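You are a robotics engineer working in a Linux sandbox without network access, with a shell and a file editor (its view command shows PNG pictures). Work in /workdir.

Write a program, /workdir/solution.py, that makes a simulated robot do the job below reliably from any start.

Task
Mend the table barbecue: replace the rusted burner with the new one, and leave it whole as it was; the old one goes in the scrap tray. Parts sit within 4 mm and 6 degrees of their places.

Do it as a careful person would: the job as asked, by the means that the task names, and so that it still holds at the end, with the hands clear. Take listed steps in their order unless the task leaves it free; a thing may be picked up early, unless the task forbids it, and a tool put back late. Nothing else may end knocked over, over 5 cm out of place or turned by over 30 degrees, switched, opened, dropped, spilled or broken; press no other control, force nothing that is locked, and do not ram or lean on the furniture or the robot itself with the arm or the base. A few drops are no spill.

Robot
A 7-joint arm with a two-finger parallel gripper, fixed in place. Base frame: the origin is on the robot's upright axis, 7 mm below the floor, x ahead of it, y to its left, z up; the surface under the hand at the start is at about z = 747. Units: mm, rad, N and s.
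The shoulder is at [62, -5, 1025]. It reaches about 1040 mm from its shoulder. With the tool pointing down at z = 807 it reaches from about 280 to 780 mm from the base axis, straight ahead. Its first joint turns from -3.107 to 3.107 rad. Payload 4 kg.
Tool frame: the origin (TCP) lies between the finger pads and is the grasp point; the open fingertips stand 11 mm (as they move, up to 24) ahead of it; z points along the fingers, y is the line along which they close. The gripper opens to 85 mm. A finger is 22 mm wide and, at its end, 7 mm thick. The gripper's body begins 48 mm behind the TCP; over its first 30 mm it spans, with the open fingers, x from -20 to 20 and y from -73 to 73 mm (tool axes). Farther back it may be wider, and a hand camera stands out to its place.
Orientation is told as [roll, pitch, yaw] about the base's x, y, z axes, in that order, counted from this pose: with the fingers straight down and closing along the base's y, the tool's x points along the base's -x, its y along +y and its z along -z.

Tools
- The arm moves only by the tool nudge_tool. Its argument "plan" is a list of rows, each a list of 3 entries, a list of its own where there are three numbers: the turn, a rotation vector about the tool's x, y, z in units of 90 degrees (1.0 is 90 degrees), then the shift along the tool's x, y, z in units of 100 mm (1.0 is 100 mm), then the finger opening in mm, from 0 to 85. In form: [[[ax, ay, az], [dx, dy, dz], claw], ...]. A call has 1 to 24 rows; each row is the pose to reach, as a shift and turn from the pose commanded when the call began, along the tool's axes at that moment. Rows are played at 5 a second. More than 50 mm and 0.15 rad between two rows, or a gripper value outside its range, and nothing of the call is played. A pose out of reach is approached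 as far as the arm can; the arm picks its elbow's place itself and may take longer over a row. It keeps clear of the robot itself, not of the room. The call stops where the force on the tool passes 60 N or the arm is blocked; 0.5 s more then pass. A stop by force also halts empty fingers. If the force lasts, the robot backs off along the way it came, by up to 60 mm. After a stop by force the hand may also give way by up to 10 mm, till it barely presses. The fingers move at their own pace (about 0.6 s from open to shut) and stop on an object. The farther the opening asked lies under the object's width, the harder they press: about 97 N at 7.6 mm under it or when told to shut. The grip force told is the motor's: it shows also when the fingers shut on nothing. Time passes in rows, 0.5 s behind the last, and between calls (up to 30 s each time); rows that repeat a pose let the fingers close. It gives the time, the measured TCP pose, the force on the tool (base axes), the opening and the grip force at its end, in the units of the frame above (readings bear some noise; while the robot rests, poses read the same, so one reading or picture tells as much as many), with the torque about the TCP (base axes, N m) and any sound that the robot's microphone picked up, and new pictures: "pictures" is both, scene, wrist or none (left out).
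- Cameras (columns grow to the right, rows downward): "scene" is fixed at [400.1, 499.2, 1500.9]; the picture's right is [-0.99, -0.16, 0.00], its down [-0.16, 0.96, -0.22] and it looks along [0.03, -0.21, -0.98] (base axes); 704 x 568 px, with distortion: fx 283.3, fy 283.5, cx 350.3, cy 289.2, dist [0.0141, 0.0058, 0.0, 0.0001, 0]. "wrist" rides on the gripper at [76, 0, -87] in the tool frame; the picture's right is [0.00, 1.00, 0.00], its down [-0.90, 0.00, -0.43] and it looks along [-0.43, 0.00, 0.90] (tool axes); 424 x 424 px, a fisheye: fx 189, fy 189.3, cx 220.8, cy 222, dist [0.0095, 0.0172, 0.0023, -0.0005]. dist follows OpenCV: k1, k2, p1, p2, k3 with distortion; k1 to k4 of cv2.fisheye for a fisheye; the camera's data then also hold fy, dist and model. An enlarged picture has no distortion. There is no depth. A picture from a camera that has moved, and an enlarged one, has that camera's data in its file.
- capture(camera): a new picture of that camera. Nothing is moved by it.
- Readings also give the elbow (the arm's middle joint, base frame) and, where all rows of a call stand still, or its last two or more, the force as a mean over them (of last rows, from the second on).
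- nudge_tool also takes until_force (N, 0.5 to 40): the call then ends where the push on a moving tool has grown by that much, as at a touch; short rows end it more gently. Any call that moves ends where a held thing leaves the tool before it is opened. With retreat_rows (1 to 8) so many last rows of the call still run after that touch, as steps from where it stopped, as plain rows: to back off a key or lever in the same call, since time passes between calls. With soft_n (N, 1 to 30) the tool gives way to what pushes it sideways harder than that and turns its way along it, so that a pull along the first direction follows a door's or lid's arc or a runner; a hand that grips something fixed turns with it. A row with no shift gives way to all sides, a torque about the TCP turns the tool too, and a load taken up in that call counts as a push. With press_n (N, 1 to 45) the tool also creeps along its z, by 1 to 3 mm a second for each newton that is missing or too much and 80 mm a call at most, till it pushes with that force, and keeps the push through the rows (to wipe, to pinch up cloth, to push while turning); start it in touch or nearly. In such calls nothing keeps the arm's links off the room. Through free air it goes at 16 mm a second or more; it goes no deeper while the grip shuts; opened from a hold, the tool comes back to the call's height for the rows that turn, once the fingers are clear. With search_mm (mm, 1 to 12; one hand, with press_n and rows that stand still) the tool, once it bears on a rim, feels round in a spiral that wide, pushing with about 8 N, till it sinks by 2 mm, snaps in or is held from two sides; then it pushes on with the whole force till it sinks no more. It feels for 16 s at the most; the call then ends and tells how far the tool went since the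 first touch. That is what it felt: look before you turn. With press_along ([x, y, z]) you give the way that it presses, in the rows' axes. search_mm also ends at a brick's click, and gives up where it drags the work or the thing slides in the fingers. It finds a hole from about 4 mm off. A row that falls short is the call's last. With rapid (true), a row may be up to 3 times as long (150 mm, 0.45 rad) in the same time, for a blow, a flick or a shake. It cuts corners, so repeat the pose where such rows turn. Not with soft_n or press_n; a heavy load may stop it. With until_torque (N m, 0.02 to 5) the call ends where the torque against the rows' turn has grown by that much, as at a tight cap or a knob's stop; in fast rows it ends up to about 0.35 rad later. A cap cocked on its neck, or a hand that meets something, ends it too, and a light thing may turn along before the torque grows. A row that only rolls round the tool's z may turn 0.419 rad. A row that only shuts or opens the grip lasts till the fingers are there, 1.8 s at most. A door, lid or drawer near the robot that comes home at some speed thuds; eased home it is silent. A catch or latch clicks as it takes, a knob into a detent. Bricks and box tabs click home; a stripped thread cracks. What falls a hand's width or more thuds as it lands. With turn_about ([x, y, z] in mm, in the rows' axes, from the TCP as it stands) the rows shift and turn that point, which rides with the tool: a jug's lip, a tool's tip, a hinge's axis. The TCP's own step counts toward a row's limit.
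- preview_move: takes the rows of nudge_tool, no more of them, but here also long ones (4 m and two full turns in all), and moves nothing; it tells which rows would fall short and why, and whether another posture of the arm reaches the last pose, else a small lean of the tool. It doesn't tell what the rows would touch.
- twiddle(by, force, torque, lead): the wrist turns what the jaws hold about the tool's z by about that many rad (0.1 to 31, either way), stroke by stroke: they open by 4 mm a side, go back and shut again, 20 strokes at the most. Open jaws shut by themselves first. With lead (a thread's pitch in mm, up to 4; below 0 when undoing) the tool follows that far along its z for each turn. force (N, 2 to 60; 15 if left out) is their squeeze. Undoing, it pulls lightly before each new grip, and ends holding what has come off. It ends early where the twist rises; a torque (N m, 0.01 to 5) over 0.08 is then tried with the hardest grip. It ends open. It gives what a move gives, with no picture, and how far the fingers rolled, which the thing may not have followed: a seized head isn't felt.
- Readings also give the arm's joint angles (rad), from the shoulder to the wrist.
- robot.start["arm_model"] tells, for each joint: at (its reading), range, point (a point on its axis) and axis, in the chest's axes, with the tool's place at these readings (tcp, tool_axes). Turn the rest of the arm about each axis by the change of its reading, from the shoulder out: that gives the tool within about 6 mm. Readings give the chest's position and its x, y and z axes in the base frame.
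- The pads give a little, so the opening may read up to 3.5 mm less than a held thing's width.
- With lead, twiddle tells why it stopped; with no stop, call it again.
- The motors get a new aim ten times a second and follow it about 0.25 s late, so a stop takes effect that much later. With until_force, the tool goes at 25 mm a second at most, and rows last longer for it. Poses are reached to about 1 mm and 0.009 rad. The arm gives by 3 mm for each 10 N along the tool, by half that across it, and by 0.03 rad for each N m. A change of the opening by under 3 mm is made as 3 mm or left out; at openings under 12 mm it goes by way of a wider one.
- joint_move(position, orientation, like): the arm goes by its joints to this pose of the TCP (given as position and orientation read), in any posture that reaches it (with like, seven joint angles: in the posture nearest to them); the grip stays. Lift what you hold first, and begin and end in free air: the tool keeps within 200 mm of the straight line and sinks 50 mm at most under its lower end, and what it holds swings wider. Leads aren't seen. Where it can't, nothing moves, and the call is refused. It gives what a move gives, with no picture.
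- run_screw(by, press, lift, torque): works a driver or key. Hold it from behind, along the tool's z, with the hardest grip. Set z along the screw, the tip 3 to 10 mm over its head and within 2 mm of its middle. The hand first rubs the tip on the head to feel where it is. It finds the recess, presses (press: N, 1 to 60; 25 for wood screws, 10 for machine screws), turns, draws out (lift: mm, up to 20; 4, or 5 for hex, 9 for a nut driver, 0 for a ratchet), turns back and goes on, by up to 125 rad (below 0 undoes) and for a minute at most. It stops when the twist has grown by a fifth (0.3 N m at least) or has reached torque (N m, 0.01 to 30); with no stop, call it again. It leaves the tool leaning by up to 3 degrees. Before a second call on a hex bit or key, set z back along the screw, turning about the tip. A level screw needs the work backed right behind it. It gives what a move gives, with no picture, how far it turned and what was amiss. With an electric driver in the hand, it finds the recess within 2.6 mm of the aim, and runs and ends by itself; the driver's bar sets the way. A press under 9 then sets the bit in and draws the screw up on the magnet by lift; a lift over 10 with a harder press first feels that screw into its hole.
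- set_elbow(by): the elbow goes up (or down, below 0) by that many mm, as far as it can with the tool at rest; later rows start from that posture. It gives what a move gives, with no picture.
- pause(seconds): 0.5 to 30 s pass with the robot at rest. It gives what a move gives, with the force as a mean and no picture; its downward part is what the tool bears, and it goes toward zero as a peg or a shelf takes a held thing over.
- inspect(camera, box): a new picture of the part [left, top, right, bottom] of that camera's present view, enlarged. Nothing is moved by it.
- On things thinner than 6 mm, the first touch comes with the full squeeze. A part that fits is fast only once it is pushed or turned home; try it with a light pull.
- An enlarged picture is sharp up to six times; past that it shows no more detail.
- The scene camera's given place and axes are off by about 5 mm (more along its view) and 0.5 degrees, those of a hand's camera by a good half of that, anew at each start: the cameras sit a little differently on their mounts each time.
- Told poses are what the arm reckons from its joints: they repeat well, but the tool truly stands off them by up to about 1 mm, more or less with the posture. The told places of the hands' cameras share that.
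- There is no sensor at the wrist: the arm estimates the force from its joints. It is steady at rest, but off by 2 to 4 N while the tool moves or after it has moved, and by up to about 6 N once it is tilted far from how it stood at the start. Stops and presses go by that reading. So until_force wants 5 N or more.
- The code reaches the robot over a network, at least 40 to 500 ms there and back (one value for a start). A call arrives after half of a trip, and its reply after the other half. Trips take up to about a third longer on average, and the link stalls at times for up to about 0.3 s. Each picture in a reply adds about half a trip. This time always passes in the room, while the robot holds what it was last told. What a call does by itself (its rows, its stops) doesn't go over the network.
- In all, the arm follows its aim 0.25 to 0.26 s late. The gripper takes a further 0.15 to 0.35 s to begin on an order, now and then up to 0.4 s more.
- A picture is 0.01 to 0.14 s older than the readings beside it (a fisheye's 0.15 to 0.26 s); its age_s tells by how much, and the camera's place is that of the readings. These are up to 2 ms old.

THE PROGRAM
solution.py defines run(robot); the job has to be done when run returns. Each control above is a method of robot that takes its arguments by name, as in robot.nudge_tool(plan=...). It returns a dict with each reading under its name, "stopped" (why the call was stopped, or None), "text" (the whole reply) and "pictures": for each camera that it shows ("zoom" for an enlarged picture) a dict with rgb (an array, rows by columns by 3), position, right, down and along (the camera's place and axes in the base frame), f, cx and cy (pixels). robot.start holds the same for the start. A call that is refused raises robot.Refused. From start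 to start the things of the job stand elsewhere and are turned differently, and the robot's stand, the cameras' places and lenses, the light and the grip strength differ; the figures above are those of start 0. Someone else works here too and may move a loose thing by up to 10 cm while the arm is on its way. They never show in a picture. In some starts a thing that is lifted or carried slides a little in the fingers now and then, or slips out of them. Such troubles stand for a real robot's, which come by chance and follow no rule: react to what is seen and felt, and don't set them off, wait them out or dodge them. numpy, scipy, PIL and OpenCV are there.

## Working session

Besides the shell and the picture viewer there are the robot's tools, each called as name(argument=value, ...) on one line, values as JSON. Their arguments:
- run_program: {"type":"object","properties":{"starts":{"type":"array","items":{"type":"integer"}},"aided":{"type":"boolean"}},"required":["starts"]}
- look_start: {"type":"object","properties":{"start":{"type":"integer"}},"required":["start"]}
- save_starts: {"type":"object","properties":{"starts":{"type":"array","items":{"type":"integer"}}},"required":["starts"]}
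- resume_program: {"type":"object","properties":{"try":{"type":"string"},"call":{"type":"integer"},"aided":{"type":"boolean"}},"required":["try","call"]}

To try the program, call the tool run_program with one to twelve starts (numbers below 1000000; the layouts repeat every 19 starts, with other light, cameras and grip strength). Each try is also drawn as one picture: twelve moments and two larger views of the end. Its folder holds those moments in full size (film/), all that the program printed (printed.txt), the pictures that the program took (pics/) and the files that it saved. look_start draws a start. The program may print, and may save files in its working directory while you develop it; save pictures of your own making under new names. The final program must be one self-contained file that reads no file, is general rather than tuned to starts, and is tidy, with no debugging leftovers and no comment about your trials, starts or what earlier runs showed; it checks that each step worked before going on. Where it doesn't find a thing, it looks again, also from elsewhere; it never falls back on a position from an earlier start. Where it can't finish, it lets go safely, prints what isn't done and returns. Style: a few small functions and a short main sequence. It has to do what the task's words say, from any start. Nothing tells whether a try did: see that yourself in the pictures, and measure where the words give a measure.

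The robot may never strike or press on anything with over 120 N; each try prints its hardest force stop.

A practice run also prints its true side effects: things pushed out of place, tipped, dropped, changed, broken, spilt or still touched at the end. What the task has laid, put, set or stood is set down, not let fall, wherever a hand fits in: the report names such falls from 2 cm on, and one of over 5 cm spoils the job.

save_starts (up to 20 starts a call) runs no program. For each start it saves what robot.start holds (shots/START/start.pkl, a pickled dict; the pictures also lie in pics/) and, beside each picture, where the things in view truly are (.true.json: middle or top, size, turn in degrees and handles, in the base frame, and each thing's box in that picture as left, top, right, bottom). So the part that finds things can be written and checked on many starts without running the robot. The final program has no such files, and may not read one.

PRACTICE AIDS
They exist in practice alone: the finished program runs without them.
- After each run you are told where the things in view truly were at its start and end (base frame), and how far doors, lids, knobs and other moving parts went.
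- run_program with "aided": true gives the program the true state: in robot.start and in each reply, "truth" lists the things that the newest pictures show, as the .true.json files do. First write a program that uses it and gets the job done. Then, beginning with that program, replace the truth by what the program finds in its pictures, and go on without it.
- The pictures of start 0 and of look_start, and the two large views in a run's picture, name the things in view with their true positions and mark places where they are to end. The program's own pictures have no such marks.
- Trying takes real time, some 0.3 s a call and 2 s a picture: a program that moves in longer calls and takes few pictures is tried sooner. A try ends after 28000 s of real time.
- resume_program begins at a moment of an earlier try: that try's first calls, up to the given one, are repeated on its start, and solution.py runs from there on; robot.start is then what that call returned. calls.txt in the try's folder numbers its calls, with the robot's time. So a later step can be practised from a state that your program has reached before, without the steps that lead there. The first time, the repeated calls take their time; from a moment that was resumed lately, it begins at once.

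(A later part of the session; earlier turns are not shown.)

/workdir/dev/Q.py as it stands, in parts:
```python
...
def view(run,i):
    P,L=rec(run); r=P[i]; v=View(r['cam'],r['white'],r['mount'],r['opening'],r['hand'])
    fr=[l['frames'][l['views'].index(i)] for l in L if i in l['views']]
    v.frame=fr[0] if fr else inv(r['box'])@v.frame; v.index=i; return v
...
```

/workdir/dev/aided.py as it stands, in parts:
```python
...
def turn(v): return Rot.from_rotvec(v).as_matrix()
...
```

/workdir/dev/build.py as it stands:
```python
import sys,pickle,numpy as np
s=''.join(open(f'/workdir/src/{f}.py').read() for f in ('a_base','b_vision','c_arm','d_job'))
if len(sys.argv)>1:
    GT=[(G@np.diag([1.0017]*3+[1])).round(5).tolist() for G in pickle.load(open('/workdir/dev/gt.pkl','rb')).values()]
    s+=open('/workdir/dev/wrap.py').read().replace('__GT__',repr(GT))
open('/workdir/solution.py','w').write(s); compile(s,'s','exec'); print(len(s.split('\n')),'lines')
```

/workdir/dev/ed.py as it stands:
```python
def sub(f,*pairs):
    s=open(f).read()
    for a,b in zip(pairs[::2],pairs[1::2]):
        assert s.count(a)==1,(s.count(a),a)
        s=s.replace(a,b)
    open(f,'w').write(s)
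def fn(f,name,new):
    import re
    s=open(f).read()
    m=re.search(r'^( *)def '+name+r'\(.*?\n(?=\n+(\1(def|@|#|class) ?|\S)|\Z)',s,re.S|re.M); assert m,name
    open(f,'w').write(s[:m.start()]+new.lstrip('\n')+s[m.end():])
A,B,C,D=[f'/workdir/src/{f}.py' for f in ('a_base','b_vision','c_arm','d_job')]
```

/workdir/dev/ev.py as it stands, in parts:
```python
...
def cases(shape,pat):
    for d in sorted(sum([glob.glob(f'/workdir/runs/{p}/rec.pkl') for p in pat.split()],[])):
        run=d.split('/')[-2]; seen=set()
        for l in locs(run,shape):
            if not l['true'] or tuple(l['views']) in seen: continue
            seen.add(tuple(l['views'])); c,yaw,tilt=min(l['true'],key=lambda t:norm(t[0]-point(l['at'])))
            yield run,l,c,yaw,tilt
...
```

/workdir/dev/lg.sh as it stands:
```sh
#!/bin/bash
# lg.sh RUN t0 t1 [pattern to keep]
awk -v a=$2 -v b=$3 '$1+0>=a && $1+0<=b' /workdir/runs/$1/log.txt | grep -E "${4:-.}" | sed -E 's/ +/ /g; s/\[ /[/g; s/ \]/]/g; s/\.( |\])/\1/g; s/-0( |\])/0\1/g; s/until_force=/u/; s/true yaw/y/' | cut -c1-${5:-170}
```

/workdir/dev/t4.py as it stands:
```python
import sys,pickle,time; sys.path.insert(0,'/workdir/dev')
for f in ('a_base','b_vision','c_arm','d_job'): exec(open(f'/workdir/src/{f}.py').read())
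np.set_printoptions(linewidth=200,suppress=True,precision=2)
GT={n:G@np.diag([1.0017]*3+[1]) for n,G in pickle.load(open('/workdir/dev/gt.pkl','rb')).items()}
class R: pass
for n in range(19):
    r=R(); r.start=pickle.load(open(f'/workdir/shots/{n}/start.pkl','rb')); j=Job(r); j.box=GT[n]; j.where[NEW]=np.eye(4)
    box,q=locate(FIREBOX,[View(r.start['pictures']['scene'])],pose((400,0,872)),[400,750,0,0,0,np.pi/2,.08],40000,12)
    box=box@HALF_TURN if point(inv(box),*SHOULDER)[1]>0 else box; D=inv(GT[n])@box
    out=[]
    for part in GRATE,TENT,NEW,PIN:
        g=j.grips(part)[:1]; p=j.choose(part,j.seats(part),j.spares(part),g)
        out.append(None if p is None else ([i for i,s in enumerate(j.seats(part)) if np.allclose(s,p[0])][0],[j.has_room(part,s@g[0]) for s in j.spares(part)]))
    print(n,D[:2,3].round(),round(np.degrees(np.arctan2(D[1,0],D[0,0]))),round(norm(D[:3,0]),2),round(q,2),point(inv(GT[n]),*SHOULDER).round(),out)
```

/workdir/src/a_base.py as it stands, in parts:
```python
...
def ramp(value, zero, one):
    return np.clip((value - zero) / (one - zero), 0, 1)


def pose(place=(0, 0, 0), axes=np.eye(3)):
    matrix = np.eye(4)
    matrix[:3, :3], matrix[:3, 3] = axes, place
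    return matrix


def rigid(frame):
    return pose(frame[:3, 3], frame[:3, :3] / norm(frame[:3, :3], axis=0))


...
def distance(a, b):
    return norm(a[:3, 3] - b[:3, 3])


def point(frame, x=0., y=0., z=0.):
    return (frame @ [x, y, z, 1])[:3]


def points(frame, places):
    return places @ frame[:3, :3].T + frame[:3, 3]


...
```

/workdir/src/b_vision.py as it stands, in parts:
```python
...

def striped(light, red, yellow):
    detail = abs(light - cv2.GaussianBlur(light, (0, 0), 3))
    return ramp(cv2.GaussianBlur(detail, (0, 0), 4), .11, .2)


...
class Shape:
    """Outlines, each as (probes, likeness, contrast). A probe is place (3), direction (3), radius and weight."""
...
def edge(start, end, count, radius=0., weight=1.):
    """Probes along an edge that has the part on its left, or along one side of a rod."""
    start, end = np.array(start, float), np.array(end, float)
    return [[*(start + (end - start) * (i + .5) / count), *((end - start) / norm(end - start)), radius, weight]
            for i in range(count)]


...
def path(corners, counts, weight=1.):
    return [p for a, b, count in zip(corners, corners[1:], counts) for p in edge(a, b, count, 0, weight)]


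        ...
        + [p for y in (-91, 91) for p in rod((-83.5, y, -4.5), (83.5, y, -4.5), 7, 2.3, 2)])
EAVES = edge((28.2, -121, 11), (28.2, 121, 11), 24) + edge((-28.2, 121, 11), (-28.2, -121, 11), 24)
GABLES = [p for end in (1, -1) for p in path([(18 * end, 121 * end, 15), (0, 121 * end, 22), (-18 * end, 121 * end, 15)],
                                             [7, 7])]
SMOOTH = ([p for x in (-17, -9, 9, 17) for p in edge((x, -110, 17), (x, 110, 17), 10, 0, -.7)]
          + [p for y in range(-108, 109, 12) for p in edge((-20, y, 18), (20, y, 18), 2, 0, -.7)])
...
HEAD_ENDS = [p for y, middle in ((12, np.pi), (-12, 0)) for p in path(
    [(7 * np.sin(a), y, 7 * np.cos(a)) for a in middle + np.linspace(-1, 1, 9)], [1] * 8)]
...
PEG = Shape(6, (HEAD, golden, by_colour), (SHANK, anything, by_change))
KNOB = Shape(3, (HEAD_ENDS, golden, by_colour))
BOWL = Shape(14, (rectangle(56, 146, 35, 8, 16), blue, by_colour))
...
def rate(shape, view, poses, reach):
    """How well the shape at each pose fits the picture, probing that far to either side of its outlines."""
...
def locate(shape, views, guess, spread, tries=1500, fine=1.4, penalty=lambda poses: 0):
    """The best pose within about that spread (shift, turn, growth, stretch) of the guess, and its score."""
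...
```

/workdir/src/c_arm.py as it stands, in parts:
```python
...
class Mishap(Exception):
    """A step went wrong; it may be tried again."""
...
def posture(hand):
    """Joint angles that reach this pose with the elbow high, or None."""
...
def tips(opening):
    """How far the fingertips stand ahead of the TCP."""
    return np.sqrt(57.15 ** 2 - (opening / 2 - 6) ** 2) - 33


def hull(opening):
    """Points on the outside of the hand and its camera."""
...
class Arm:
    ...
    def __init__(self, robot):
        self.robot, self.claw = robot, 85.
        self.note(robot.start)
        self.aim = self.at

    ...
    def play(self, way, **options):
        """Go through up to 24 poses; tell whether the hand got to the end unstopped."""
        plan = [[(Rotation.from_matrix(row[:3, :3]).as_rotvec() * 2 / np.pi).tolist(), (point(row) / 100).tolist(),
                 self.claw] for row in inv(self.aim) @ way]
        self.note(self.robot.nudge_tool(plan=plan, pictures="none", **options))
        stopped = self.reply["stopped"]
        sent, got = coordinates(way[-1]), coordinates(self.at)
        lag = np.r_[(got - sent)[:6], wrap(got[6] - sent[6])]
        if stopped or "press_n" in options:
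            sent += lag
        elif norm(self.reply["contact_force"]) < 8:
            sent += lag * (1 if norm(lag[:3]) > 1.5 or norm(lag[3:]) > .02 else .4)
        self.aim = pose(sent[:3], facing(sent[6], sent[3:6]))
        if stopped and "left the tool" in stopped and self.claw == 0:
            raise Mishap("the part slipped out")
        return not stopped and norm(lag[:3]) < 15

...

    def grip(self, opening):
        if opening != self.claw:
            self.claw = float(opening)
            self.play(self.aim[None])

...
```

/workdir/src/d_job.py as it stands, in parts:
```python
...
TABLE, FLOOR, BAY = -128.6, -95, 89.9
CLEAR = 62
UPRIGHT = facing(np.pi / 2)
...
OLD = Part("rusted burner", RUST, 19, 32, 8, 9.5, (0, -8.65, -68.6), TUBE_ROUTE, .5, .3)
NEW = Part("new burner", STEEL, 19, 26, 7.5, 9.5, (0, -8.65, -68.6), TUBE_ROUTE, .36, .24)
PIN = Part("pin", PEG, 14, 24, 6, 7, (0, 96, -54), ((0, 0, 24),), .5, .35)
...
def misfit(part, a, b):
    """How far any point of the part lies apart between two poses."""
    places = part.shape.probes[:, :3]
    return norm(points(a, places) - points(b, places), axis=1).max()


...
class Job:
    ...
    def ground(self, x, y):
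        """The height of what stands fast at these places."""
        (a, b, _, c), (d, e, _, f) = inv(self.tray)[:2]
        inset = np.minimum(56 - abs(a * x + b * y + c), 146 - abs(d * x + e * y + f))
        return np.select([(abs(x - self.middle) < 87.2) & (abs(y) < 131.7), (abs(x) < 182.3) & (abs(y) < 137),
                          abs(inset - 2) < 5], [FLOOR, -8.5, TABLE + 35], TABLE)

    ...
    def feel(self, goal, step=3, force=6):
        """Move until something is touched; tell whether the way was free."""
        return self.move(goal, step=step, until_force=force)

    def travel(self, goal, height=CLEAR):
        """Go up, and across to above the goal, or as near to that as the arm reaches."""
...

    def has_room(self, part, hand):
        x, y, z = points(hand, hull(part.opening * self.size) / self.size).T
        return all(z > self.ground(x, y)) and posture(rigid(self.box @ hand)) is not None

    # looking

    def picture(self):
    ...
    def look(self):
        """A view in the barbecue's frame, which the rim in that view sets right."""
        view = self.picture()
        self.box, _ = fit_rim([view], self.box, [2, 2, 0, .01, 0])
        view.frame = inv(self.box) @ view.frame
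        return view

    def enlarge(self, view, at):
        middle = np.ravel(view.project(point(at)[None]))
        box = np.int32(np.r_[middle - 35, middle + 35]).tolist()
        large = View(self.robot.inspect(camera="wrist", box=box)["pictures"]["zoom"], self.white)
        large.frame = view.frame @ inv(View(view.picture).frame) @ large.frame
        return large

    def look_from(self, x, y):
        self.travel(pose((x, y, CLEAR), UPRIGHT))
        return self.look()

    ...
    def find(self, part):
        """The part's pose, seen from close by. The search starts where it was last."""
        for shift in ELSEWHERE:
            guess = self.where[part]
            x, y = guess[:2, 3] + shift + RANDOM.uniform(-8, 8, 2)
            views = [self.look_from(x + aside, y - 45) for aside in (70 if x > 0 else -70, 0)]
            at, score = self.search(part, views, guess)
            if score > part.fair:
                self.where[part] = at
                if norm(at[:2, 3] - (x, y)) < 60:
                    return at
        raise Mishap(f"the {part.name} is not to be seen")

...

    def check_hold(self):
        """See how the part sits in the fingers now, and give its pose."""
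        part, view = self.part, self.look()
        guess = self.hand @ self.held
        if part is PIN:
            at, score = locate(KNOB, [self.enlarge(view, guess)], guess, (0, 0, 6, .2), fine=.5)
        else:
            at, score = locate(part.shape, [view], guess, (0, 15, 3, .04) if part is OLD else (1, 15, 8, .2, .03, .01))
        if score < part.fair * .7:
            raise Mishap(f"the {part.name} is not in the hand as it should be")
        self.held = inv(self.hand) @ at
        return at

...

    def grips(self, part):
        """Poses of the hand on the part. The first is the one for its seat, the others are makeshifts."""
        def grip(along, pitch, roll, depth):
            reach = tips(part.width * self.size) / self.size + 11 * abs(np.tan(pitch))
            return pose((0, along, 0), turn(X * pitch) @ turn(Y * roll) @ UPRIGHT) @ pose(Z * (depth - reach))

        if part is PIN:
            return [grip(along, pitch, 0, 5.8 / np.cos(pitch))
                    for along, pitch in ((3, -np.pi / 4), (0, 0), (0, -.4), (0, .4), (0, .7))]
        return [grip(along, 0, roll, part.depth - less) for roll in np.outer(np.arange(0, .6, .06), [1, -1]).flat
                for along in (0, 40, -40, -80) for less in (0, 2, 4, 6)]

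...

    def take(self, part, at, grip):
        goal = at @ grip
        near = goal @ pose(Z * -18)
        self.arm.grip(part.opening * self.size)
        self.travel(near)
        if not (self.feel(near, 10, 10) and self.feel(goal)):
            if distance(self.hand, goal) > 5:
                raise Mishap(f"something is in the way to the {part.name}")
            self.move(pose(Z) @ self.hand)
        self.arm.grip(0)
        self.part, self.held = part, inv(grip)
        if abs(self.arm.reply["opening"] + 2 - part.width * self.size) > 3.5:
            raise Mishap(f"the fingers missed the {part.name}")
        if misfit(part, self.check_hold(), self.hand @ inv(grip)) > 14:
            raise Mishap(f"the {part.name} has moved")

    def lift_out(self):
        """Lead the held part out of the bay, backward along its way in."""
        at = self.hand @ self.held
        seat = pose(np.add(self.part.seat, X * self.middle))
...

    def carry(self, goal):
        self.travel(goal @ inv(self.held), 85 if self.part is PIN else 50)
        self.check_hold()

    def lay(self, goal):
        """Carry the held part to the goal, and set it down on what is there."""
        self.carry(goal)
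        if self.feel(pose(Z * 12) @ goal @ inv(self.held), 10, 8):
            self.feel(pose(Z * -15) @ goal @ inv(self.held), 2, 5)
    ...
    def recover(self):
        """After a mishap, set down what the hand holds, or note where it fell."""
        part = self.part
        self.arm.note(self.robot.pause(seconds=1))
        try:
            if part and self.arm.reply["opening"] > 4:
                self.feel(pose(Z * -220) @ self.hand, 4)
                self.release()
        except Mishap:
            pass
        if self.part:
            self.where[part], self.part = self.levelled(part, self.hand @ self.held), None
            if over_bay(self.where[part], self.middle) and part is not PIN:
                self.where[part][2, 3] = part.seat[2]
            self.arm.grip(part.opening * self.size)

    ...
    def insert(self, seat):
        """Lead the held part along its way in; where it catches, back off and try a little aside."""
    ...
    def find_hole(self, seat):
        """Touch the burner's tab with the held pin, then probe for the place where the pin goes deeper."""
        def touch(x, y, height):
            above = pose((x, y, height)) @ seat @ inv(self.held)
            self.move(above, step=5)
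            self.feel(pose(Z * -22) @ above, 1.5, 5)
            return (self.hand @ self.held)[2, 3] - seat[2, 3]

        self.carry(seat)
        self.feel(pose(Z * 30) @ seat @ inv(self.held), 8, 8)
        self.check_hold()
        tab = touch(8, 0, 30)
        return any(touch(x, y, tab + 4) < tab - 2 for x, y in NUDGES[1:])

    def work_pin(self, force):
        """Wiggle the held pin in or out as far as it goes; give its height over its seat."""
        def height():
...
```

View /workdir/pics/a.png

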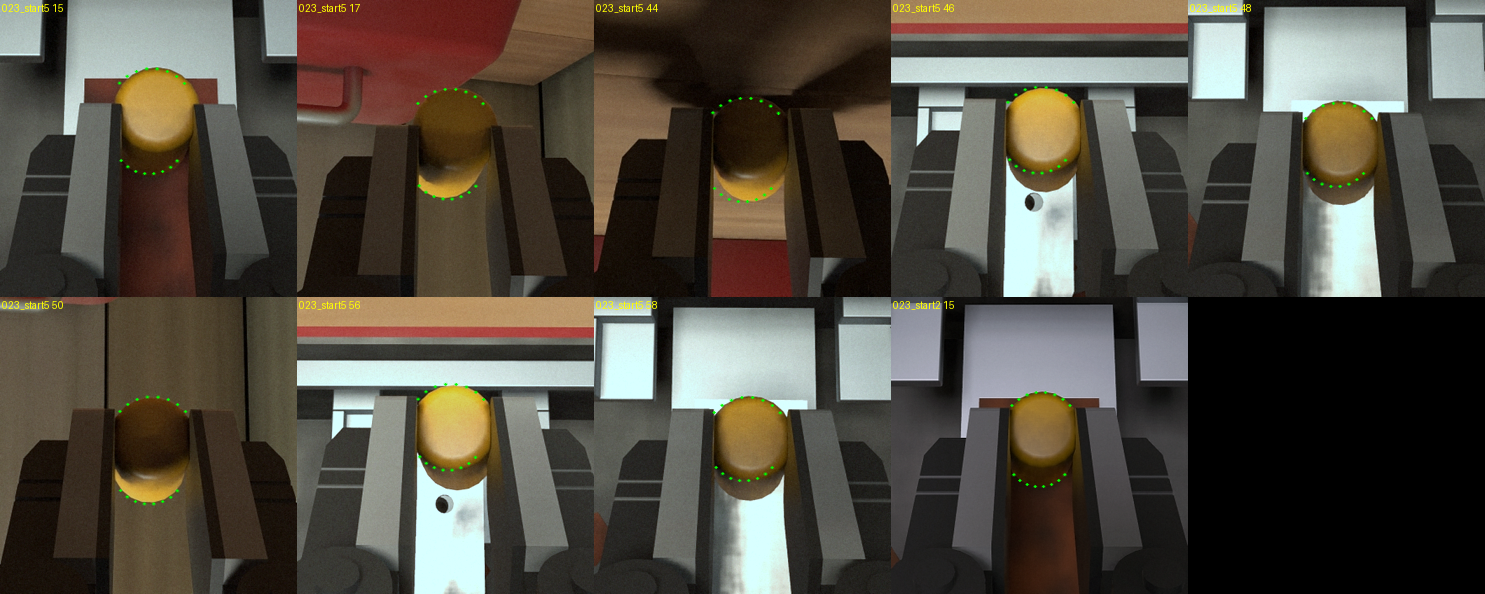

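```bash
cd /workdir && dev/lg.sh 023_start0 290 392 'STEEL.* (3000|1500) |STOP|MISH| o 0.0|u7|u6' | cut -c1-135; echo; dev/lg.sh 023_start1 280 358 'STEEL.* (3000|1500) |STOP|MISH| o 0.0|u7|u6' | cut -c1-135; for s in STEEL ROOF GRID RUST; do echo $s; python3 dev/ev.py $s '022* 023*' 3; done
```

```text
 292.1 STEEL [29, 30] 3000 0.50 [219.3 29.2 -117.8 -1.3 -0.1 3] ERR [1.2 -1.4 1.2] y 3.1 tilt 0 0.3s
 292.1 STEEL [29, 30] 1500 0.49 [218.9 29.1 -119.1 0 0 2.6] ERR [0.8 -1.5 -0.1] y 3.1 tilt 0 0.2s
 305.7 > [229.1 33.1 -86.4 -0.2 20.6 2.6] F [0 0 10] M [0 0 0] o 0.0 SHORT [0.525, 0.901, -0.204, 1.435, -0.251, 0.892, 0.346]
 305.7 MISHAP fit new burner : the fingers missed the new burner
 318.6 STEEL [31, 32] 3000 0.52 [216 29.8 -118.2 -1.5 0 3] ERR [1 -2.2 0.8] y 3.1 tilt 0 0.4s
 318.6 STEEL [31, 32] 1500 0.51 [215.9 29.6 -119.1 0 0 2.7] ERR [0.9 -2.5 -0.1] y 3.1 tilt 0 0.2s
 330.2 > [230.1 -49.9 -90.1 -0.5 20.7 2.6] F [-2 1 0] M [0 -0.3 0.1] o 24.1 STOP u6 
 330.2 MISHAP fit new burner : something is in the way to the new burner
 341.6 STEEL [33, 34] 3000 0.14 [262.1 19.8 -117.7 0 0 -2.3] ERR [3 54.7 1.4] y 0.1 tilt 0 0.3s
 341.6 STEEL [33, 34] 1500 0.40 [259 -37.7 -119.1 0 0 -0.5] ERR [0 -2.8 -0.1] y 0.1 tilt 0 0.2s
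 346.4 STEEL [35, 36] 3000 0.47 [258.9 -37.4 -119.5 -0.2 0 -0.6] ERR [-0.2 -2.5 -0.4] y 0.1 tilt 0 0.3s
 346.4 STEEL [35, 36] 1500 0.47 [258.9 -37.4 -119.1 0 0 -0.7] ERR [-0.1 -2.5 -0.1] y 0.1 tilt 0 0.2s
 358.9 STEEL [37] 1500 0.63 [259 -37.4 -120 0 -0.1 -0.8] ERR [0 -2.5 -1] y 0.1 tilt 1 0.2s
 367.5 STEEL [38] 1500 0.46 [89.4 -1.6 30.9 0.5 0 0.2] ERR [0 -1.9 0.6] y 1.1 tilt 1 0.2s
 371.3 STEEL [39] 1500 0.49 [90.4 -0.1 -36.3 -0.4 0 0.3] ERR [0.2 -1.2 -0.2] y 0.1 tilt 1 0.1s
 378.8 STEEL [40] 1500 0.46 [89.7 -8.3 -68.8 -0.3 -0.2 0] ERR [-0.5 -1.7 -1] y 0.1 tilt 1 0.2s
 391.1 STEEL [41, 42] 3000 0.37 [89.1 -8.1 -68.5 -0.3 0.2 -0.1] ERR [-0.4 -2.2 0.4] y 0.1 tilt 0 0.3s

 287.9 STEEL [33, 34] 3000 0.37 [275.9 14.4 -115.4 0 0 -3.2] ERR [1.8 0.4 4] y -3.5 tilt 0 0.4s
 287.9 STEEL [33, 34] 1500 0.36 [275.7 15.3 -119.1 0 0 -3.2] ERR [1.6 1.3 0.3] y -3.5 tilt 0 0.2s
 300.2 STEEL [35] 1500 0.38 [271.7 -37.3 -119.2 0.3 0.1 -3.5] ERR [-0.1 1.1 0.2] y -3.5 tilt 0 0.2s
 300.2 MISHAP fit new burner : the new burner has moved
 303.1 > [275.4 16 -101.7 0 0.2 -3.5] F [0 0 2] M [0.2 0.2 0] o 19.2 STOP u6 
 315.3 STEEL [36, 37] 3000 0.40 [272.2 -37.6 -118.8 0.2 0.1 -3.5] ERR [1.2 1.5 0.6] y -3.5 tilt 0 0.3s
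 315.3 STEEL [36, 37] 1500 0.40 [272.2 -37.5 -119.1 0 0 -3.4] ERR [1.1 1.6 0.3] y -3.5 tilt 0 0.2s
 327.5 STEEL [38] 1500 0.55 [272.2 -36.4 -119.7 -0.2 -0.1 -3.9] ERR [0.4 1.9 -0.3] y -3.5 tilt 0 0.2s
 336.3 STEEL [39] 1500 0.46 [89.4 -1.9 32.9 -0.1 0 0.4] ERR [-1.7 0.6 1.3] y 0.5 tilt 0 0.2s
 339.9 STEEL [40] 1500 0.49 [91 -0.3 -35.6 0 0.1 0.5] ERR [-0.1 0.8 0.9] y 0.5 tilt 0 0.2s
 346.7 STEEL [41] 1500 0.46 [89.5 -8.6 -68.4 -0.2 0.1 0] ERR [-0.3 -0.4 0] y -0.5 tilt 0 0.2s
 357.6 STEEL [42, 43] 3000 0.30 [89 -8.8 -68.6 -0.2 0.1 -0.5] ERR [-0.7 -0.6 -0.2] y -0.5 tilt 0 0.4s
STEEL
   023_start1 [33, 34] ('find', 'table', 'low') [ 1.7  0.6  3.9 -0.2  0.   0.3] 0.37
find bay low 5 mean [-0.7 -0.1 -0.1 -0.1  0.  -0.1] sd [0.3 1.3 0.5 0.2 0.  0.1] score 0.25 0.33
find table low 21 mean [ 0.1  0.1  1.3 -0.9  0.  -0.2] sd [0.6 1.3 1.1 0.7 0.  0.3] score 0.26 0.46
hand bay high 4 mean [-0.6 -0.   0.7  0.3 -0.2 -0.4] sd [1.  1.1 0.4 0.2 0.2 0.3] score 0.43 0.47
hand bay low 9 mean [-0.7 -0.  -0.   0.  -0.   0. ] sd [0.6 0.9 0.5 0.4 0.2 0.3] score 0.41 0.47
hand table high 2 mean [ 0.4  0.4  0.3  0.4  0.1 -0.1] sd [0.  0.7 0.2 0.2 0.2 0. ] score 0.47 0.48
hand table low 8 mean [ 0.5  0.4 -0.4 -0.1 -0.1 -0.1] sd [0.7 1.5 0.3 0.2 0.3 0.4] score 0.38 0.54
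ROOF
   023_start0 [12] ('hand', 'bay', 'low') [ 0.2  2.6 -1.6 -0.2  0.3  0.1] 0.25
find bay low 6 mean [ 0.1  1.5  0.2 -1.2  0.2  0.3] sd [0.2 0.4 0.4 0.1 0.4 0.2] score 0.32 0.34
hand bay low 6 mean [-0.3  0.5 -0.8  0.   0.1  0.2] sd [0.3 1.6 1.  0.7 0.2 0.1] score 0.2 0.24
hand stack high 5 mean [-0.1 -1.2  0.5  1.7 -0.  -0.1] sd [0.7 0.4 1.3 0.6 0.3 0.6] score 0.17 0.19
GRID
   023_start1 [9] ('hand', 'stack', 'high') [-0.8 -3.3  0.6  1.9  0.1  0.9] 0.37
find bay low 6 mean [-0.1  0.   0.6 -0.   0.2  0.1] sd [0.1 0.2 0.5 0.1 0.1 0.2] score 0.56 0.61
hand bay low 6 mean [-0.2 -0.3  0.5 -0.   0.3  0. ] sd [0.4 0.2 0.3 0.1 0.2 0.2] score 0.42 0.47
hand stack high 6 mean [-0.3 -1.   0.8  0.9 -0.   0. ] sd [0.6 1.4 0.8 0.9 0.2 0.5] score 0.32 0.35
RUST
   022_start0 [24] ('hand', 'table', 'high') [ 0.   3.5 -0.7 -1.3 -0.  -0. ] 0.55
   022_start0 [26, 27] ('find', 'table', 'low') [ 0.5  2.2 -3.4 -1.2  0.  -0.1] 0.55
   023_start0 [25] ('hand', 'table', 'high') [ 0.  -2.4 -2.4  0.2  0.  -0. ] 0.5
   023_start0 [27, 28] ('find', 'table', 'low') [ 0.3 -3.3 -4.2 -0.1  0.  -0.6] 0.55
   023_start1 [31, 32] ('find', 'table', 'low') [ 2.1  4.6 -1.8 -2.3  0.   0.3] 0.54
   023_start2 [31, 32] ('find', 'table', 'low') [-0.7  2.2 -2.3 -2.4  0.  -0.3] 0.51
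   023_start5 [23] ('hand', 'table', 'high') [-0.   5.5  0.5 -0.1  0.  -0. ] 0.66
   023_start5 [25, 26] ('find', 'table', 'low') [-0.7  2.8 -1.9 -1.  -0.   0.1] 0.62
find bay low 6 mean [-0.4 -0.1 -1.1 -1.5  0.   0.1] sd [0.4 1.  0.6 0.4 0.  0.3] score 0.52 0.55
find table low 6 mean [ 0.2  1.4 -2.7 -1.5  0.  -0. ] sd [1.  2.5 0.9 0.8 0.  0.4] score 0.51 0.55
hand bay low 6 mean [ 0.  -0.3 -0.2 -1.2  0.   0. ] sd [0.  0.8 0.5 0.4 0.  0. ] score 0.45 0.48
hand table high 4 mean [ 0.   1.8 -0.9 -0.4  0.   0. ] sd [0.  3.  1.  0.6 0.  0. ] score 0.5 0.58
```

```bash
cd /workdir && cat > dev/t.py <<'EOF'
from ev import *
V=[];H=[]
for run,l,c,yaw,tilt in cases('ROOF','022* 023*'):
    if norm(c-[89.9,0,-35.3])<2: (V if len(l['views'])>1 else H).extend(view(run,i) for i in l['views'])
G=pose((89.9,0,-46.3))[None]
def prof(mk,vals,contrast,VV):
    return np.array([np.mean([rate(Shape(6,(mk(x),grey,contrast)),v,G,.8)[0] for v in VV]) for x in vals])
def peak(vals,p): w=np.maximum(p-.7*p.max(),0); return round(float(w@vals/w.sum()),1),round(float(p.max()),2)
for name,VV in (('aside',V[0::2]),('above',V[1::2]),('hand',H)):
    vals=np.arange(115,128,.25)
    print(name,'far',peak(vals,prof(lambda L:path([(14,L,16.5),(0,L,22),(-14,L,16.5)],[7,7]),vals,by_shine,VV)),'near',peak(vals,prof(lambda L:path([(-14,-L,16.5),(0,-L,22),(14,-L,16.5)],[7,7]),vals,by_shine,VV)+1e-9))
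    vals=np.arange(24,33,.25)
    for a,b in ((-115,-60),(-60,0),(0,50),(50,95),(95,120)):
        print('   ',a,b,'R',peak(vals,prof(lambda w:edge((w,a,11),(w,b,11),10),vals,by_change,VV)+1e-9),'L',peak(vals,prof(lambda w:edge((-w,b,11),(-w,a,11),10),vals,by_change,VV)+1e-9))
EOF
python3 dev/t.py;  python3 dev/Q.py "023_start5:10,11,13 023_start1:10,11,13" 3 1.2
```

```text
aside far (121.6, 0.91) near (121.4, 0.0)
    -115 -60 R (30.1, 0.35) L (29.5, 0.44)
    -60 0 R (29.7, 0.88) L (28.6, 0.41)
    0 50 R (29.3, 0.86) L (28.3, 0.21)
    50 95 R (29.3, 0.89) L (28.4, 0.26)
    95 120 R (29.0, 0.8) L (32.1, 0.52)
above far (121.4, 0.92) near (122.2, 0.85)
    -115 -60 R (28.0, 0.36) L (29.0, 0.43)
    -60 0 R (28.2, 0.76) L (28.8, 0.36)
    0 50 R (28.0, 0.62) L (28.4, 0.37)
    50 95 R (28.1, 0.45) L (28.7, 0.38)
    95 120 R (30.4, 0.55) L (29.8, 0.48)
hand far (121.4, 0.95) near (121.4, 0.0)
    -115 -60 R (28.6, 0.37) L (29.1, 0.41)
    -60 0 R (28.0, 0.13) L (28.5, 0.34)
    0 50 R (28.1, 0.4) L (28.4, 0.3)
    50 95 R (27.9, 0.61) L (28.7, 0.34)
    95 120 R (30.4, 0.48) L (29.4, 0.6)
```

View /workdir/pics/a.png

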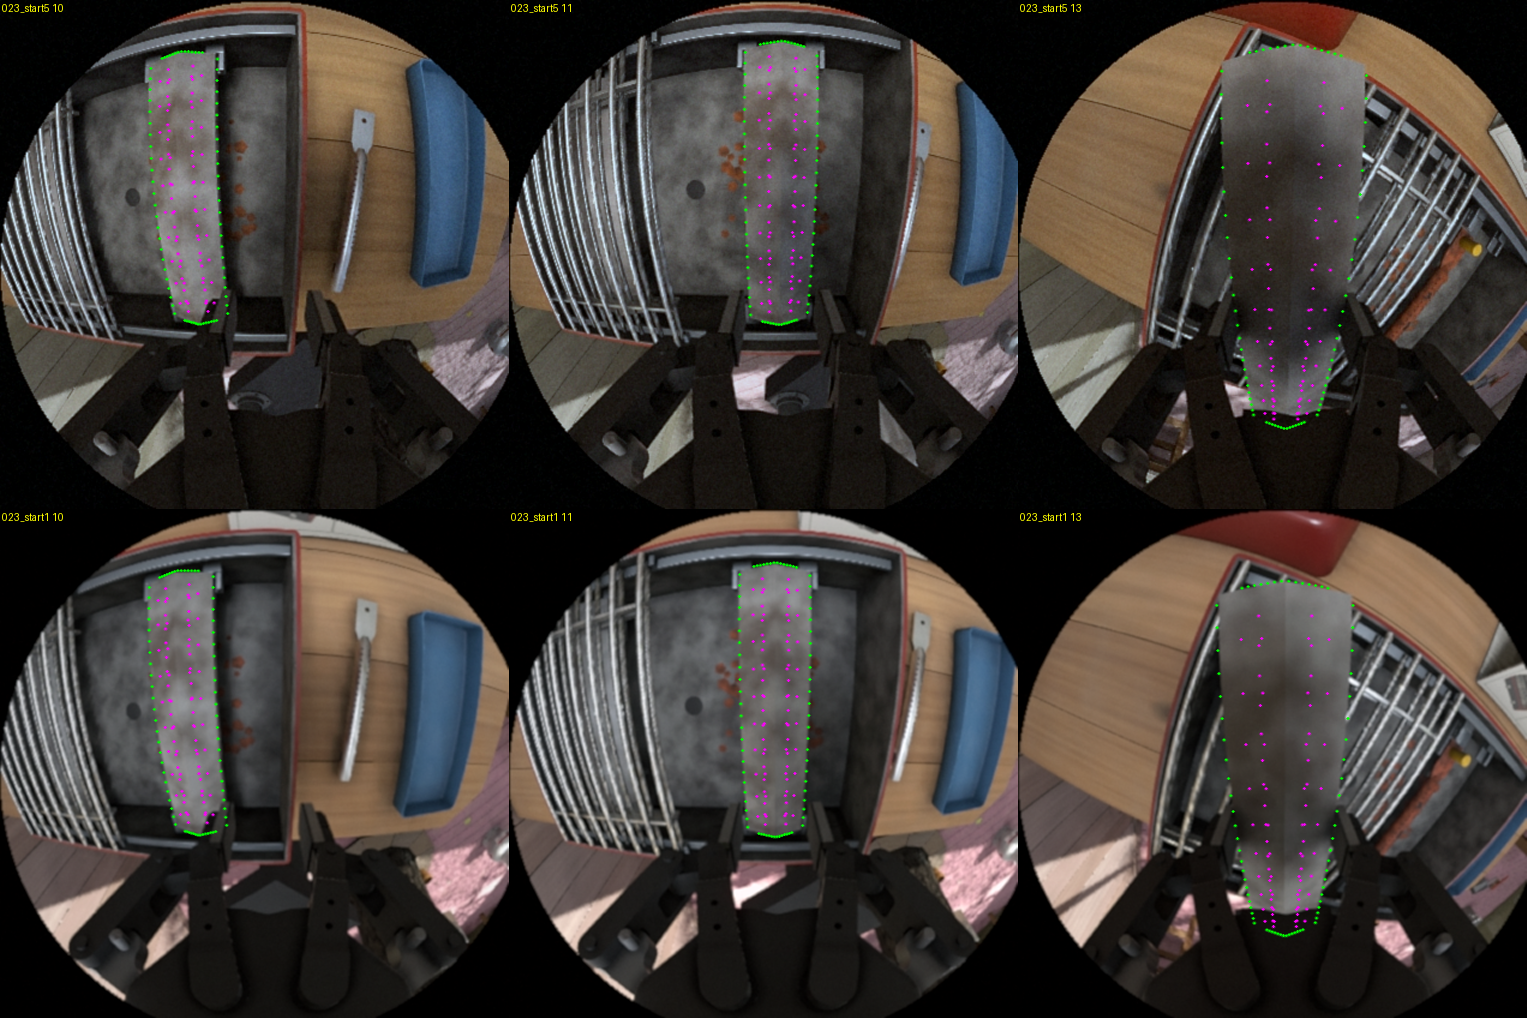

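```bash
cd /workdir && python3 - <<'EOF'
import sys; sys.path.insert(0,'dev')
from ed import *
sub(B,'''EAVES = edge((28.2, -121, 11), (28.2, 121, 11), 24) + edge((-28.2, 121, 11), (-28.2, -121, 11), 24)
GABLES = [p for end in (1, -1) for p in path([(18 * end, 121 * end, 15), (0, 121 * end, 22), (-18 * end, 121 * end, 15)],
                                             [7, 7])]
''','''EAVES = edge((28.4, -102, 11), (28.4, 102, 11), 24) + edge((-28.4, 102, 11), (-28.4, -102, 11), 24)
GABLES = (path([(18, 121.5, 15), (0, 121.5, 22), (-18, 121.5, 15)], [7, 7])
          + path([(-18, -121.5, 15), (0, -121.5, 22), (18, -121.5, 15)], [7, 7]))
''','''def striped(''','''def warm(light, red, yellow):
    return ramp(red + yellow, .15, .5)


def striped(''','(HEAD_ENDS, golden, by_colour)','(HEAD_ENDS, warm, by_colour)')
sub(C,'''        self.robot, self.claw = robot, 85.''','''        self.robot, self.claw, self.holding = robot, 85., False''',
'''stopped and self.claw == 0:''','''stopped and self.holding:''',
'''    def grip(self, opening):
        if opening''','''    def grip(self, opening, holding=False):
        self.holding = holding
        if opening''')
sub(D,'STEEL, 19, 26, 7.5','STEEL, 19, 25, 8',
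'< 9:\n            best, _','< 14:\n            best, _',
'''    def look_from(self, x, y):
        self.travel(pose((x, y, CLEAR), UPRIGHT))''','''    def look_from(self, x, y, z=CLEAR):
        self.travel(pose((x, y, z), UPRIGHT))
        self.arm.grip(85)''',
'''            views = [self.look_from(x + aside, y - 45) for aside in (70 if x > 0 else -70, 0)]''',
'''            views = [self.look_from(x + aside, y - 65, min(guess[2, 3] + 140, 95)) for aside in (70 * np.sign(x), 0)]''',
'''        self.feel(pose(Z * 30) @ seat @ inv(self.held), 8, 8)
        self.check_hold()
''','''        self.feel(pose(Z * 30) @ seat @ inv(self.held), 8, 8)
        view = self.look()
        guess = self.hand @ self.held
        at, score = locate(KNOB, [self.enlarge(view, guess)], guess, (0, 0, 6, .2), fine=.5)
        if score > .5:
            self.held = inv(self.hand) @ at
''')
fn(D,'check_hold','''
    def check_hold(self):
        """See how the part sits in the fingers now, and give its pose. The pin is too small for this view."""
        part, view = self.part, self.look()
        if part is not PIN:
            spread = (0, 15, 3, .04) if part is OLD else (1, 15, 8, .2, .03, .01)
            at, score = locate(part.shape, [view], self.hand @ self.held, spread)
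            if score < part.fair * .6:
                raise Mishap(f"the {part.name} is not in the hand as it should be")
            self.held = inv(self.hand) @ at
        return self.hand @ self.held
''')
fn(D,'grips','''
    def grips(self, part):
        """Poses of the hand on the part. The first is the one for its seat, the others are makeshifts."""
        spots = [(-4, -np.pi / 4), (0, 0), (-2, -.4), (2, .4), (4, .7)] if part is PIN else [
            (0, 0), (40, 0), (-40, 0), (-80, 0)]
        reach = tips(part.width * self.size) / self.size
        return [pose(Y * along, turn(X * pitch) @ turn(Y * roll) @ UPRIGHT)
                @ pose(Z * (part.depth / np.cos(pitch) - 11 * abs(np.tan(pitch)) - reach))
                for roll in sorted(np.linspace(-.54, .54, 19), key=abs) for along, pitch in spots]
''')
fn(D,'has_room','''
    def has_room(self, part, hand):
        """Whether the arm reaches this grip, and the hand gets to within a few mm of it without touching."""
        x, y, z = points(hand, hull(part.opening * self.size) / self.size - 6 * Z).T
        return all(z > self.ground(x, y)) and posture(rigid(self.box @ hand)) is not None
''')
fn(D,'take','''
    def take(self, part, at, grip):
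        goal, width = at @ grip, part.width * self.size
        near = goal @ pose(Z * -18)
        self.arm.grip(part.opening * self.size)
        self.travel(near)
        if not (self.feel(near, 10, 10) and self.feel(goal)):
            if distance(self.hand, goal) > 9:
                raise Mishap(f"something is in the way to the {part.name}")
            self.arm.grip(width + 1)  # leaning fingers get deeper when they are less open
            self.feel(goal, 1.5)
        short = point(inv(self.hand) @ goal) * [1, 0, 1]
        self.arm.grip(width - 9, holding=True)
        self.part, self.held = part, pose(short) @ inv(grip)
        if abs(self.arm.reply["opening"] + 2 - width) > 3.5:
            raise Mishap(f"the fingers missed the {part.name}")
        if misfit(part, self.check_hold(), at) > 14:
            raise Mishap(f"the {part.name} has moved")
''')
fn(D,'carry','''
    def carry(self, goal):
        """Bring the held part over the goal. For a short way over the bare table it is hardly lifted."""
        at = self.hand @ self.held
        low = max(at[2, 3], goal[2, 3]) < TABLE + 12 and misfit(self.part, at, goal) < 130
        self.travel(goal @ inv(self.held), 85 if self.part is PIN else TABLE + 45 if low else 50)
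        self.check_hold()
''')
sub(D,'''if part and self.arm.reply["opening"] > 4:''','''if part and self.arm.reply["opening"] > self.arm.claw + 2.5:''')
EOF
python3 dev/build.py dev; python3 dev/ev.py ROOF '022* 023*'; python3 dev/t4.py | cut -c45- | grep -v '(0, \[True\]), (0, \[True\]), (0, \[True\]), (0, \[True, True\])'
```

```text
1036 lines
find bay low 6 mean [ 0.1  0.4 -0.2 -0.6  0.3  0.2] sd [0.2 0.3 0.4 0.3 0.4 0.2] score 0.35 0.37
hand bay low 6 mean [-0.3  0.8 -1.9  0.4  0.1  0.2] sd [0.3 0.8 0.8 0.6 0.2 0.1] score 0.2 0.24
hand stack high 5 mean [-0.3  0.3 -1.3 -0.3 -0.   0.1] sd [0.7 0.6 0.8 0.6 0.2 0.3] score 0.18 0.19
0, [True]), (0, [True]), (0, [True]), (0, [True, True])]
(0, [True]), (0, [True]), (0, [True]), (1, [True, True])]
] [(0, [True]), (0, [True]), (0, [True]), (1, [True, True])]
 [(0, [True]), (0, [True]), (0, [True]), (0, [True, False])]
```

run_program(starts=[0,2,1,5], aided=true)

```text
start 0: the program ran to its end; ended at 547 s after 334 calls; force stops 0; side effects: tg burner old on the floor; tg burner old was dropped, not set down; picture: runs/024_start0/film.png
truly, at the start (base frame, mm): burner middle [190.0, 583.0, 802.0], turned -45.0 degrees; burner middle [415.0, 409.0, 756.0], turned -42.0 degrees; flame tent middle [196.0, 589.0, 833.0], turned -45.0 degrees; flame tent middle [312.0, 473.0, 833.0], turned -45.0 degrees; wire grate middle [196.0, 589.0, 851.0], turned -45.0 degrees; wire grate middle [312.0, 473.0, 851.0], turned -45.0 degrees; scrap top [517.0, 252.0, 751.0], turned -33.0 degrees; scrap tray middle [517.0, 252.0, 764.0], turned -33.0 degrees; second barbecue dial middle [209.0, 370.0, 803.0], turned to 0.0 degrees (shut 0.0, open 90.0); table barbecue middle [250.0, 527.0, 806.0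], turned -45.0 degrees
truly, at the end (base frame, mm): burner middle [415.0, 409.0, 756.0], turned -42.0 degrees; flame tent middle [196.0, 589.0, 833.0], turned -45.0 degrees; flame tent middle [197.0, 590.0, 879.0], turned -20.0 degrees; wire grate middle [196.0, 589.0, 851.0], turned -45.0 degrees; wire grate middle [180.0, 572.0, 863.0], turned -45.0 degrees; burner pin middle [12.0, 684.0, 753.0], turned 155.0 degrees; scrap top [517.0, 252.0, 751.0], turned -33.0 degrees; second barbecue dial middle [210.0, 370.0, 803.0], turned to 0.0 degrees (shut 0.0, open 90.0); table barbecue middle [250.0, 527.0, 806.0], turned -45.0 degrees; first barbecue dial middle [93.0, 486.0, 803.0], turned to 0.0 degrees (shut 0.0, open 90.0); scrap tray middle [517.0, 252.0, 764.0], turned -33.0 degrees; leaflet middle [689.0, 586.0, 876.0], turned -46.0 degrees
truly, parts that move: second barbecue dial turns from 0 (shut) to 90 (open) degrees: 0 at the start, 0 to 0 on the way, 0 at the end; first barbecue dial turns from 0 (shut) to 90 (open) degrees: 0 at the start, 0 to 0 on the way, 0 at the end
148 MISHAP draw_pin : the part slipped out
213 draw_pin x 2
260 MISHAP scrap : the rusted burner is not in the hand as it should be
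302 MISHAP scrap : the rusted burner is not in the hand as it should be
339 MISHAP scrap : the rusted burner is not in the hand as it should be
381 MISHAP scrap : the rusted burner is not in the hand as it should be
423 MISHAP scrap : the rusted burner is not to be seen
461 MISHAP scrap : the rusted burner is not to be seen
498 MISHAP scrap : the rusted burner is not to be seen
536 MISHAP scrap : the rusted burner is not to be seen
539 scrap x 8
Stopped, as the rusted burner is not to be seen. Not done: put the rusted burner in the scrap tray; fit the new burner; pin the burner; put the flame tent back; put the grate back
546 END grate[-89 -25  -2]0/0 tent[-89   2  15]25/0 burner[ 218   31 -119]3/0 tray[ 418  -12 -110]12/0

start 2: the program ran to its end; ended at 645 s after 352 calls; force stops 0; side effects: tg burner old was dropped, not set down; picture: runs/024_start2/film.png
truly, at the start (base frame, mm): burner middle [317.0, 450.0, 745.0], turned 137.0 degrees; flame tent middle [60.0, 625.0, 823.0], turned -42.0 degrees; flame tent middle [185.0, 513.0, 823.0], turned -42.0 degrees; wire grate middle [60.0, 625.0, 842.0], turned -42.0 degrees; wire grate middle [185.0, 513.0, 842.0], turned -42.0 degrees; scrap top [395.0, 317.0, 740.0], turned -52.0 degrees; second barbecue dial middle [86.0, 403.0, 793.0], turned to 0.0 degrees (shut 0.0, open 90.0); table barbecue middle [119.0, 565.0, 796.0], turned -42.0 degrees; first barbecue dial middle [-39.0, 515.0, 793.0], turned to 0.0 degrees (shut 0.0, open 90.0); scrap tray middle [395.0, 317.0, 753.0], turned -52.0 degrees
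truly, at the end (base frame, mm): burner middle [317.0, 450.0, 745.0], turned 137.0 degrees; flame tent middle [60.0, 625.0, 823.0], turned -42.0 degrees; flame tent middle [62.0, 625.0, 871.0], turned -16.0 degrees; wire grate middle [60.0, 625.0, 842.0], turned -42.0 degrees; wire grate middle [62.0, 624.0, 854.0], turned -42.0 degrees; burner pin middle [-129.0, 717.0, 742.0], turned 158.0 degrees; rusted burner middle [340.0, 272.0, 764.0], turned -42.0 degrees; scrap top [395.0, 318.0, 740.0], turned -51.0 degrees; table barbecue middle [119.0, 565.0, 796.0], turned -42.0 degrees; scrap tray middle [395.0, 318.0, 753.0], turned -51.0 degrees; leaflet middle [572.0, 605.0, 876.0], turned -45.0 degrees
truly, parts that move: second barbecue dial turns from 0 (shut) to 90 (open) degrees: 0 at the start, 0 to 0 on the way, 0 at the end; first barbecue dial turns from 0 (shut) to 90 (open) degrees: 0 at the start, 0 to 0 on the way, 0 at the end
93 MISHAP take_off flame tent : the part slipped out
121 MISHAP take_off flame tent : the part slipped out
159 take_off flame tent x 3
221 MISHAP draw_pin : the part slipped out
290 draw_pin x 2
339 MISHAP scrap : the rusted burner is not in the hand as it should be
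383 MISHAP scrap : the rusted burner is not in the hand as it should be
424 MISHAP scrap : the rusted burner is not in the hand as it should be
466 MISHAP scrap : the rusted burner is not in the hand as it should be
508 MISHAP scrap : the rusted burner is not in the hand as it should be
550 MISHAP scrap : the rusted burner is not in the hand as it should be
592 MISHAP scrap : the rusted burner is not in the hand as it should be
634 MISHAP scrap : the rusted burner is not in the hand as it should be
638 scrap x 8
Stopped, as the rusted burner is not in the hand as it should be. Not done: put the rusted burner in the scrap tray; fit the new burner; pin the burner; put the flame tent back; put the grate back
645 END grate[-87   1  -2]-0/0 tent[-88   1  16]26/0 burner[ 240   44 -119]179/0 burner[385 -81 -99]-0/12 tray[ 396   -5 -110]-9/0

start 1: the program ran to its end; ended at 540 s after 266 calls; force stops 0; side effects: none; picture: runs/024_start1/film.png
truly, at the start (base frame, mm): burner middle [206.0, 633.0, 805.0], turned -46.0 degrees; burner middle [477.0, 389.0, 754.0], turned -49.0 degrees; flame tent middle [212.0, 639.0, 838.0], turned -46.0 degrees; flame tent middle [338.0, 511.0, 838.0], turned -46.0 degrees; wire grate middle [212.0, 639.0, 858.0], turned -46.0 degrees; wire grate middle [338.0, 511.0, 858.0], turned -46.0 degrees; scrap top [554.0, 273.0, 748.0], turned -41.0 degrees; second barbecue dial middle [225.0, 400.0, 806.0], turned to 0.0 degrees (shut 0.0, open 90.0); scrap tray middle [554.0, 273.0, 763.0], turned -41.0 degrees; table barbecue middle [271.0, 570.0, 809.0], turned -46.0 degrees; first barbecue dial middle [99.0, 528.0, 806.0], turned to 0.0 degrees (shut 0.0, open 90.0)
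truly, at the end (base frame, mm): burner middle [477.0, 389.0, 754.0], turned -49.0 degrees; flame tent middle [212.0, 639.0, 838.0], turned -46.0 degrees; flame tent middle [213.0, 640.0, 889.0], turned -20.0 degrees; wire grate middle [212.0, 639.0, 858.0], turned -46.0 degrees; wire grate middle [213.0, 641.0, 871.0], turned -45.0 degrees; burner pin middle [17.0, 749.0, 751.0], turned 154.0 degrees; rusted burner middle [550.0, 235.0, 771.0], turned -32.0 degrees; scrap top [530.0, 283.0, 748.0], turned -33.0 degrees; table barbecue middle [271.0, 570.0, 809.0], turned -46.0 degrees; scrap tray middle [530.0, 283.0, 763.0], turned -33.0 degrees; first barbecue dial middle [99.0, 528.0, 806.0], turned to 0.0 degrees (shut 0.0, open 90.0); leaflet middle [746.0, 555.0, 887.0], turned -44.0 degrees
truly, parts that move: second barbecue dial turns from 0 (shut) to 90 (open) degrees: 0 at the start, 0 to 0 on the way, 0 at the end; first barbecue dial turns from 0 (shut) to 90 (open) degrees: 0 at the start, 0 to 0 on the way, 0 at the end
182 MISHAP scrap : the rusted burner is not in the hand as it should be
215 MISHAP scrap : the rusted burner is not in the hand as it should be
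257 MISHAP scrap : the fingers missed the rusted burner
311 MISHAP scrap : the fingers missed the rusted burner
364 MISHAP scrap : the fingers missed the rusted burner
417 MISHAP scrap : the fingers missed the rusted burner
470 MISHAP scrap : the fingers missed the rusted burner
524 MISHAP scrap : the fingers missed the rusted burner
530 scrap x 8
Stopped, as the fingers missed the rusted burner. Not done: put the rusted burner in the scrap tray; fit the new burner; pin the burner; put the flame tent back; put the grate back
540 END grate[-91   2  -2]0/0 tent[-90   1  16]26/0 burner[ 274   14 -119]-4/0 burner[ 435  -42 -102]14/10 tray[ 387  -22 -110]12/0

start 5: the program ran to its end; ended at 429 s after 319 calls; force stops 0; side effects: tg burner old on the floor; tg burner old was dropped, not set down; picture: runs/024_start5/film.png
truly, at the start (base frame, mm): burner middle [365.0, 325.0, 759.0], turned -56.0 degrees; flame tent middle [163.0, 611.0, 843.0], turned -52.0 degrees; flame tent middle [274.0, 472.0, 843.0], turned -52.0 degrees; wire grate middle [163.0, 611.0, 862.0], turned -52.0 degrees; wire grate middle [274.0, 472.0, 862.0], turned -52.0 degrees; scrap top [495.0, 244.0, 754.0], turned -42.0 degrees; first barbecue dial middle [40.0, 514.0, 811.0], turned to 0.0 degrees (shut 0.0, open 90.0); second barbecue dial middle [151.0, 375.0, 811.0], turned to 0.0 degrees (shut 0.0, open 90.0)
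truly, at the end (base frame, mm): burner middle [365.0, 325.0, 759.0], turned -56.0 degrees; flame tent middle [163.0, 611.0, 843.0], turned -52.0 degrees; flame tent middle [165.0, 610.0, 893.0], turned -27.0 degrees; wire grate middle [163.0, 611.0, 862.0], turned -52.0 degrees; wire grate middle [164.0, 611.0, 875.0], turned -52.0 degrees; burner pin middle [-12.0, 738.0, 757.0], turned 146.0 degrees; scrap top [495.0, 244.0, 754.0], turned -42.0 degrees; table barbecue middle [214.0, 538.0, 814.0], turned -52.0 degrees; scrap tray middle [495.0, 244.0, 768.0], turned -42.0 degrees; leaflet middle [678.0, 498.0, 888.0], turned -58.0 degrees
truly, parts that move: first barbecue dial turns from 0 (shut) to 90 (open) degrees: 0 at the start, 0 to 0 on the way, 0 at the end; second barbecue dial turns from 0 (shut) to 90 (open) degrees: 0 at the start, 0 to 0 on the way, 0 at the end
179 MISHAP scrap : the rusted burner is not in the hand as it should be
212 MISHAP scrap : the rusted burner is not in the hand as it should be
246 MISHAP scrap : the rusted burner is not to be seen
281 MISHAP scrap : the rusted burner is not to be seen
316 MISHAP scrap : the rusted burner is not to be seen
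350 MISHAP scrap : the rusted burner is not to be seen
384 MISHAP scrap : the rusted burner is not to be seen
420 MISHAP scrap : the rusted burner is not to be seen
423 scrap x 8
Stopped, as the rusted burner is not to be seen. Not done: put the rusted burner in the scrap tray; fit the new burner; pin the burner; put the flame tent back; put the grate back
429 END grate[-89   0  -3]-0/0 tent[-87   1  15]25/0 burner[ 263  -20 -120]-4/0 tray[ 408   32 -111]10/0
```

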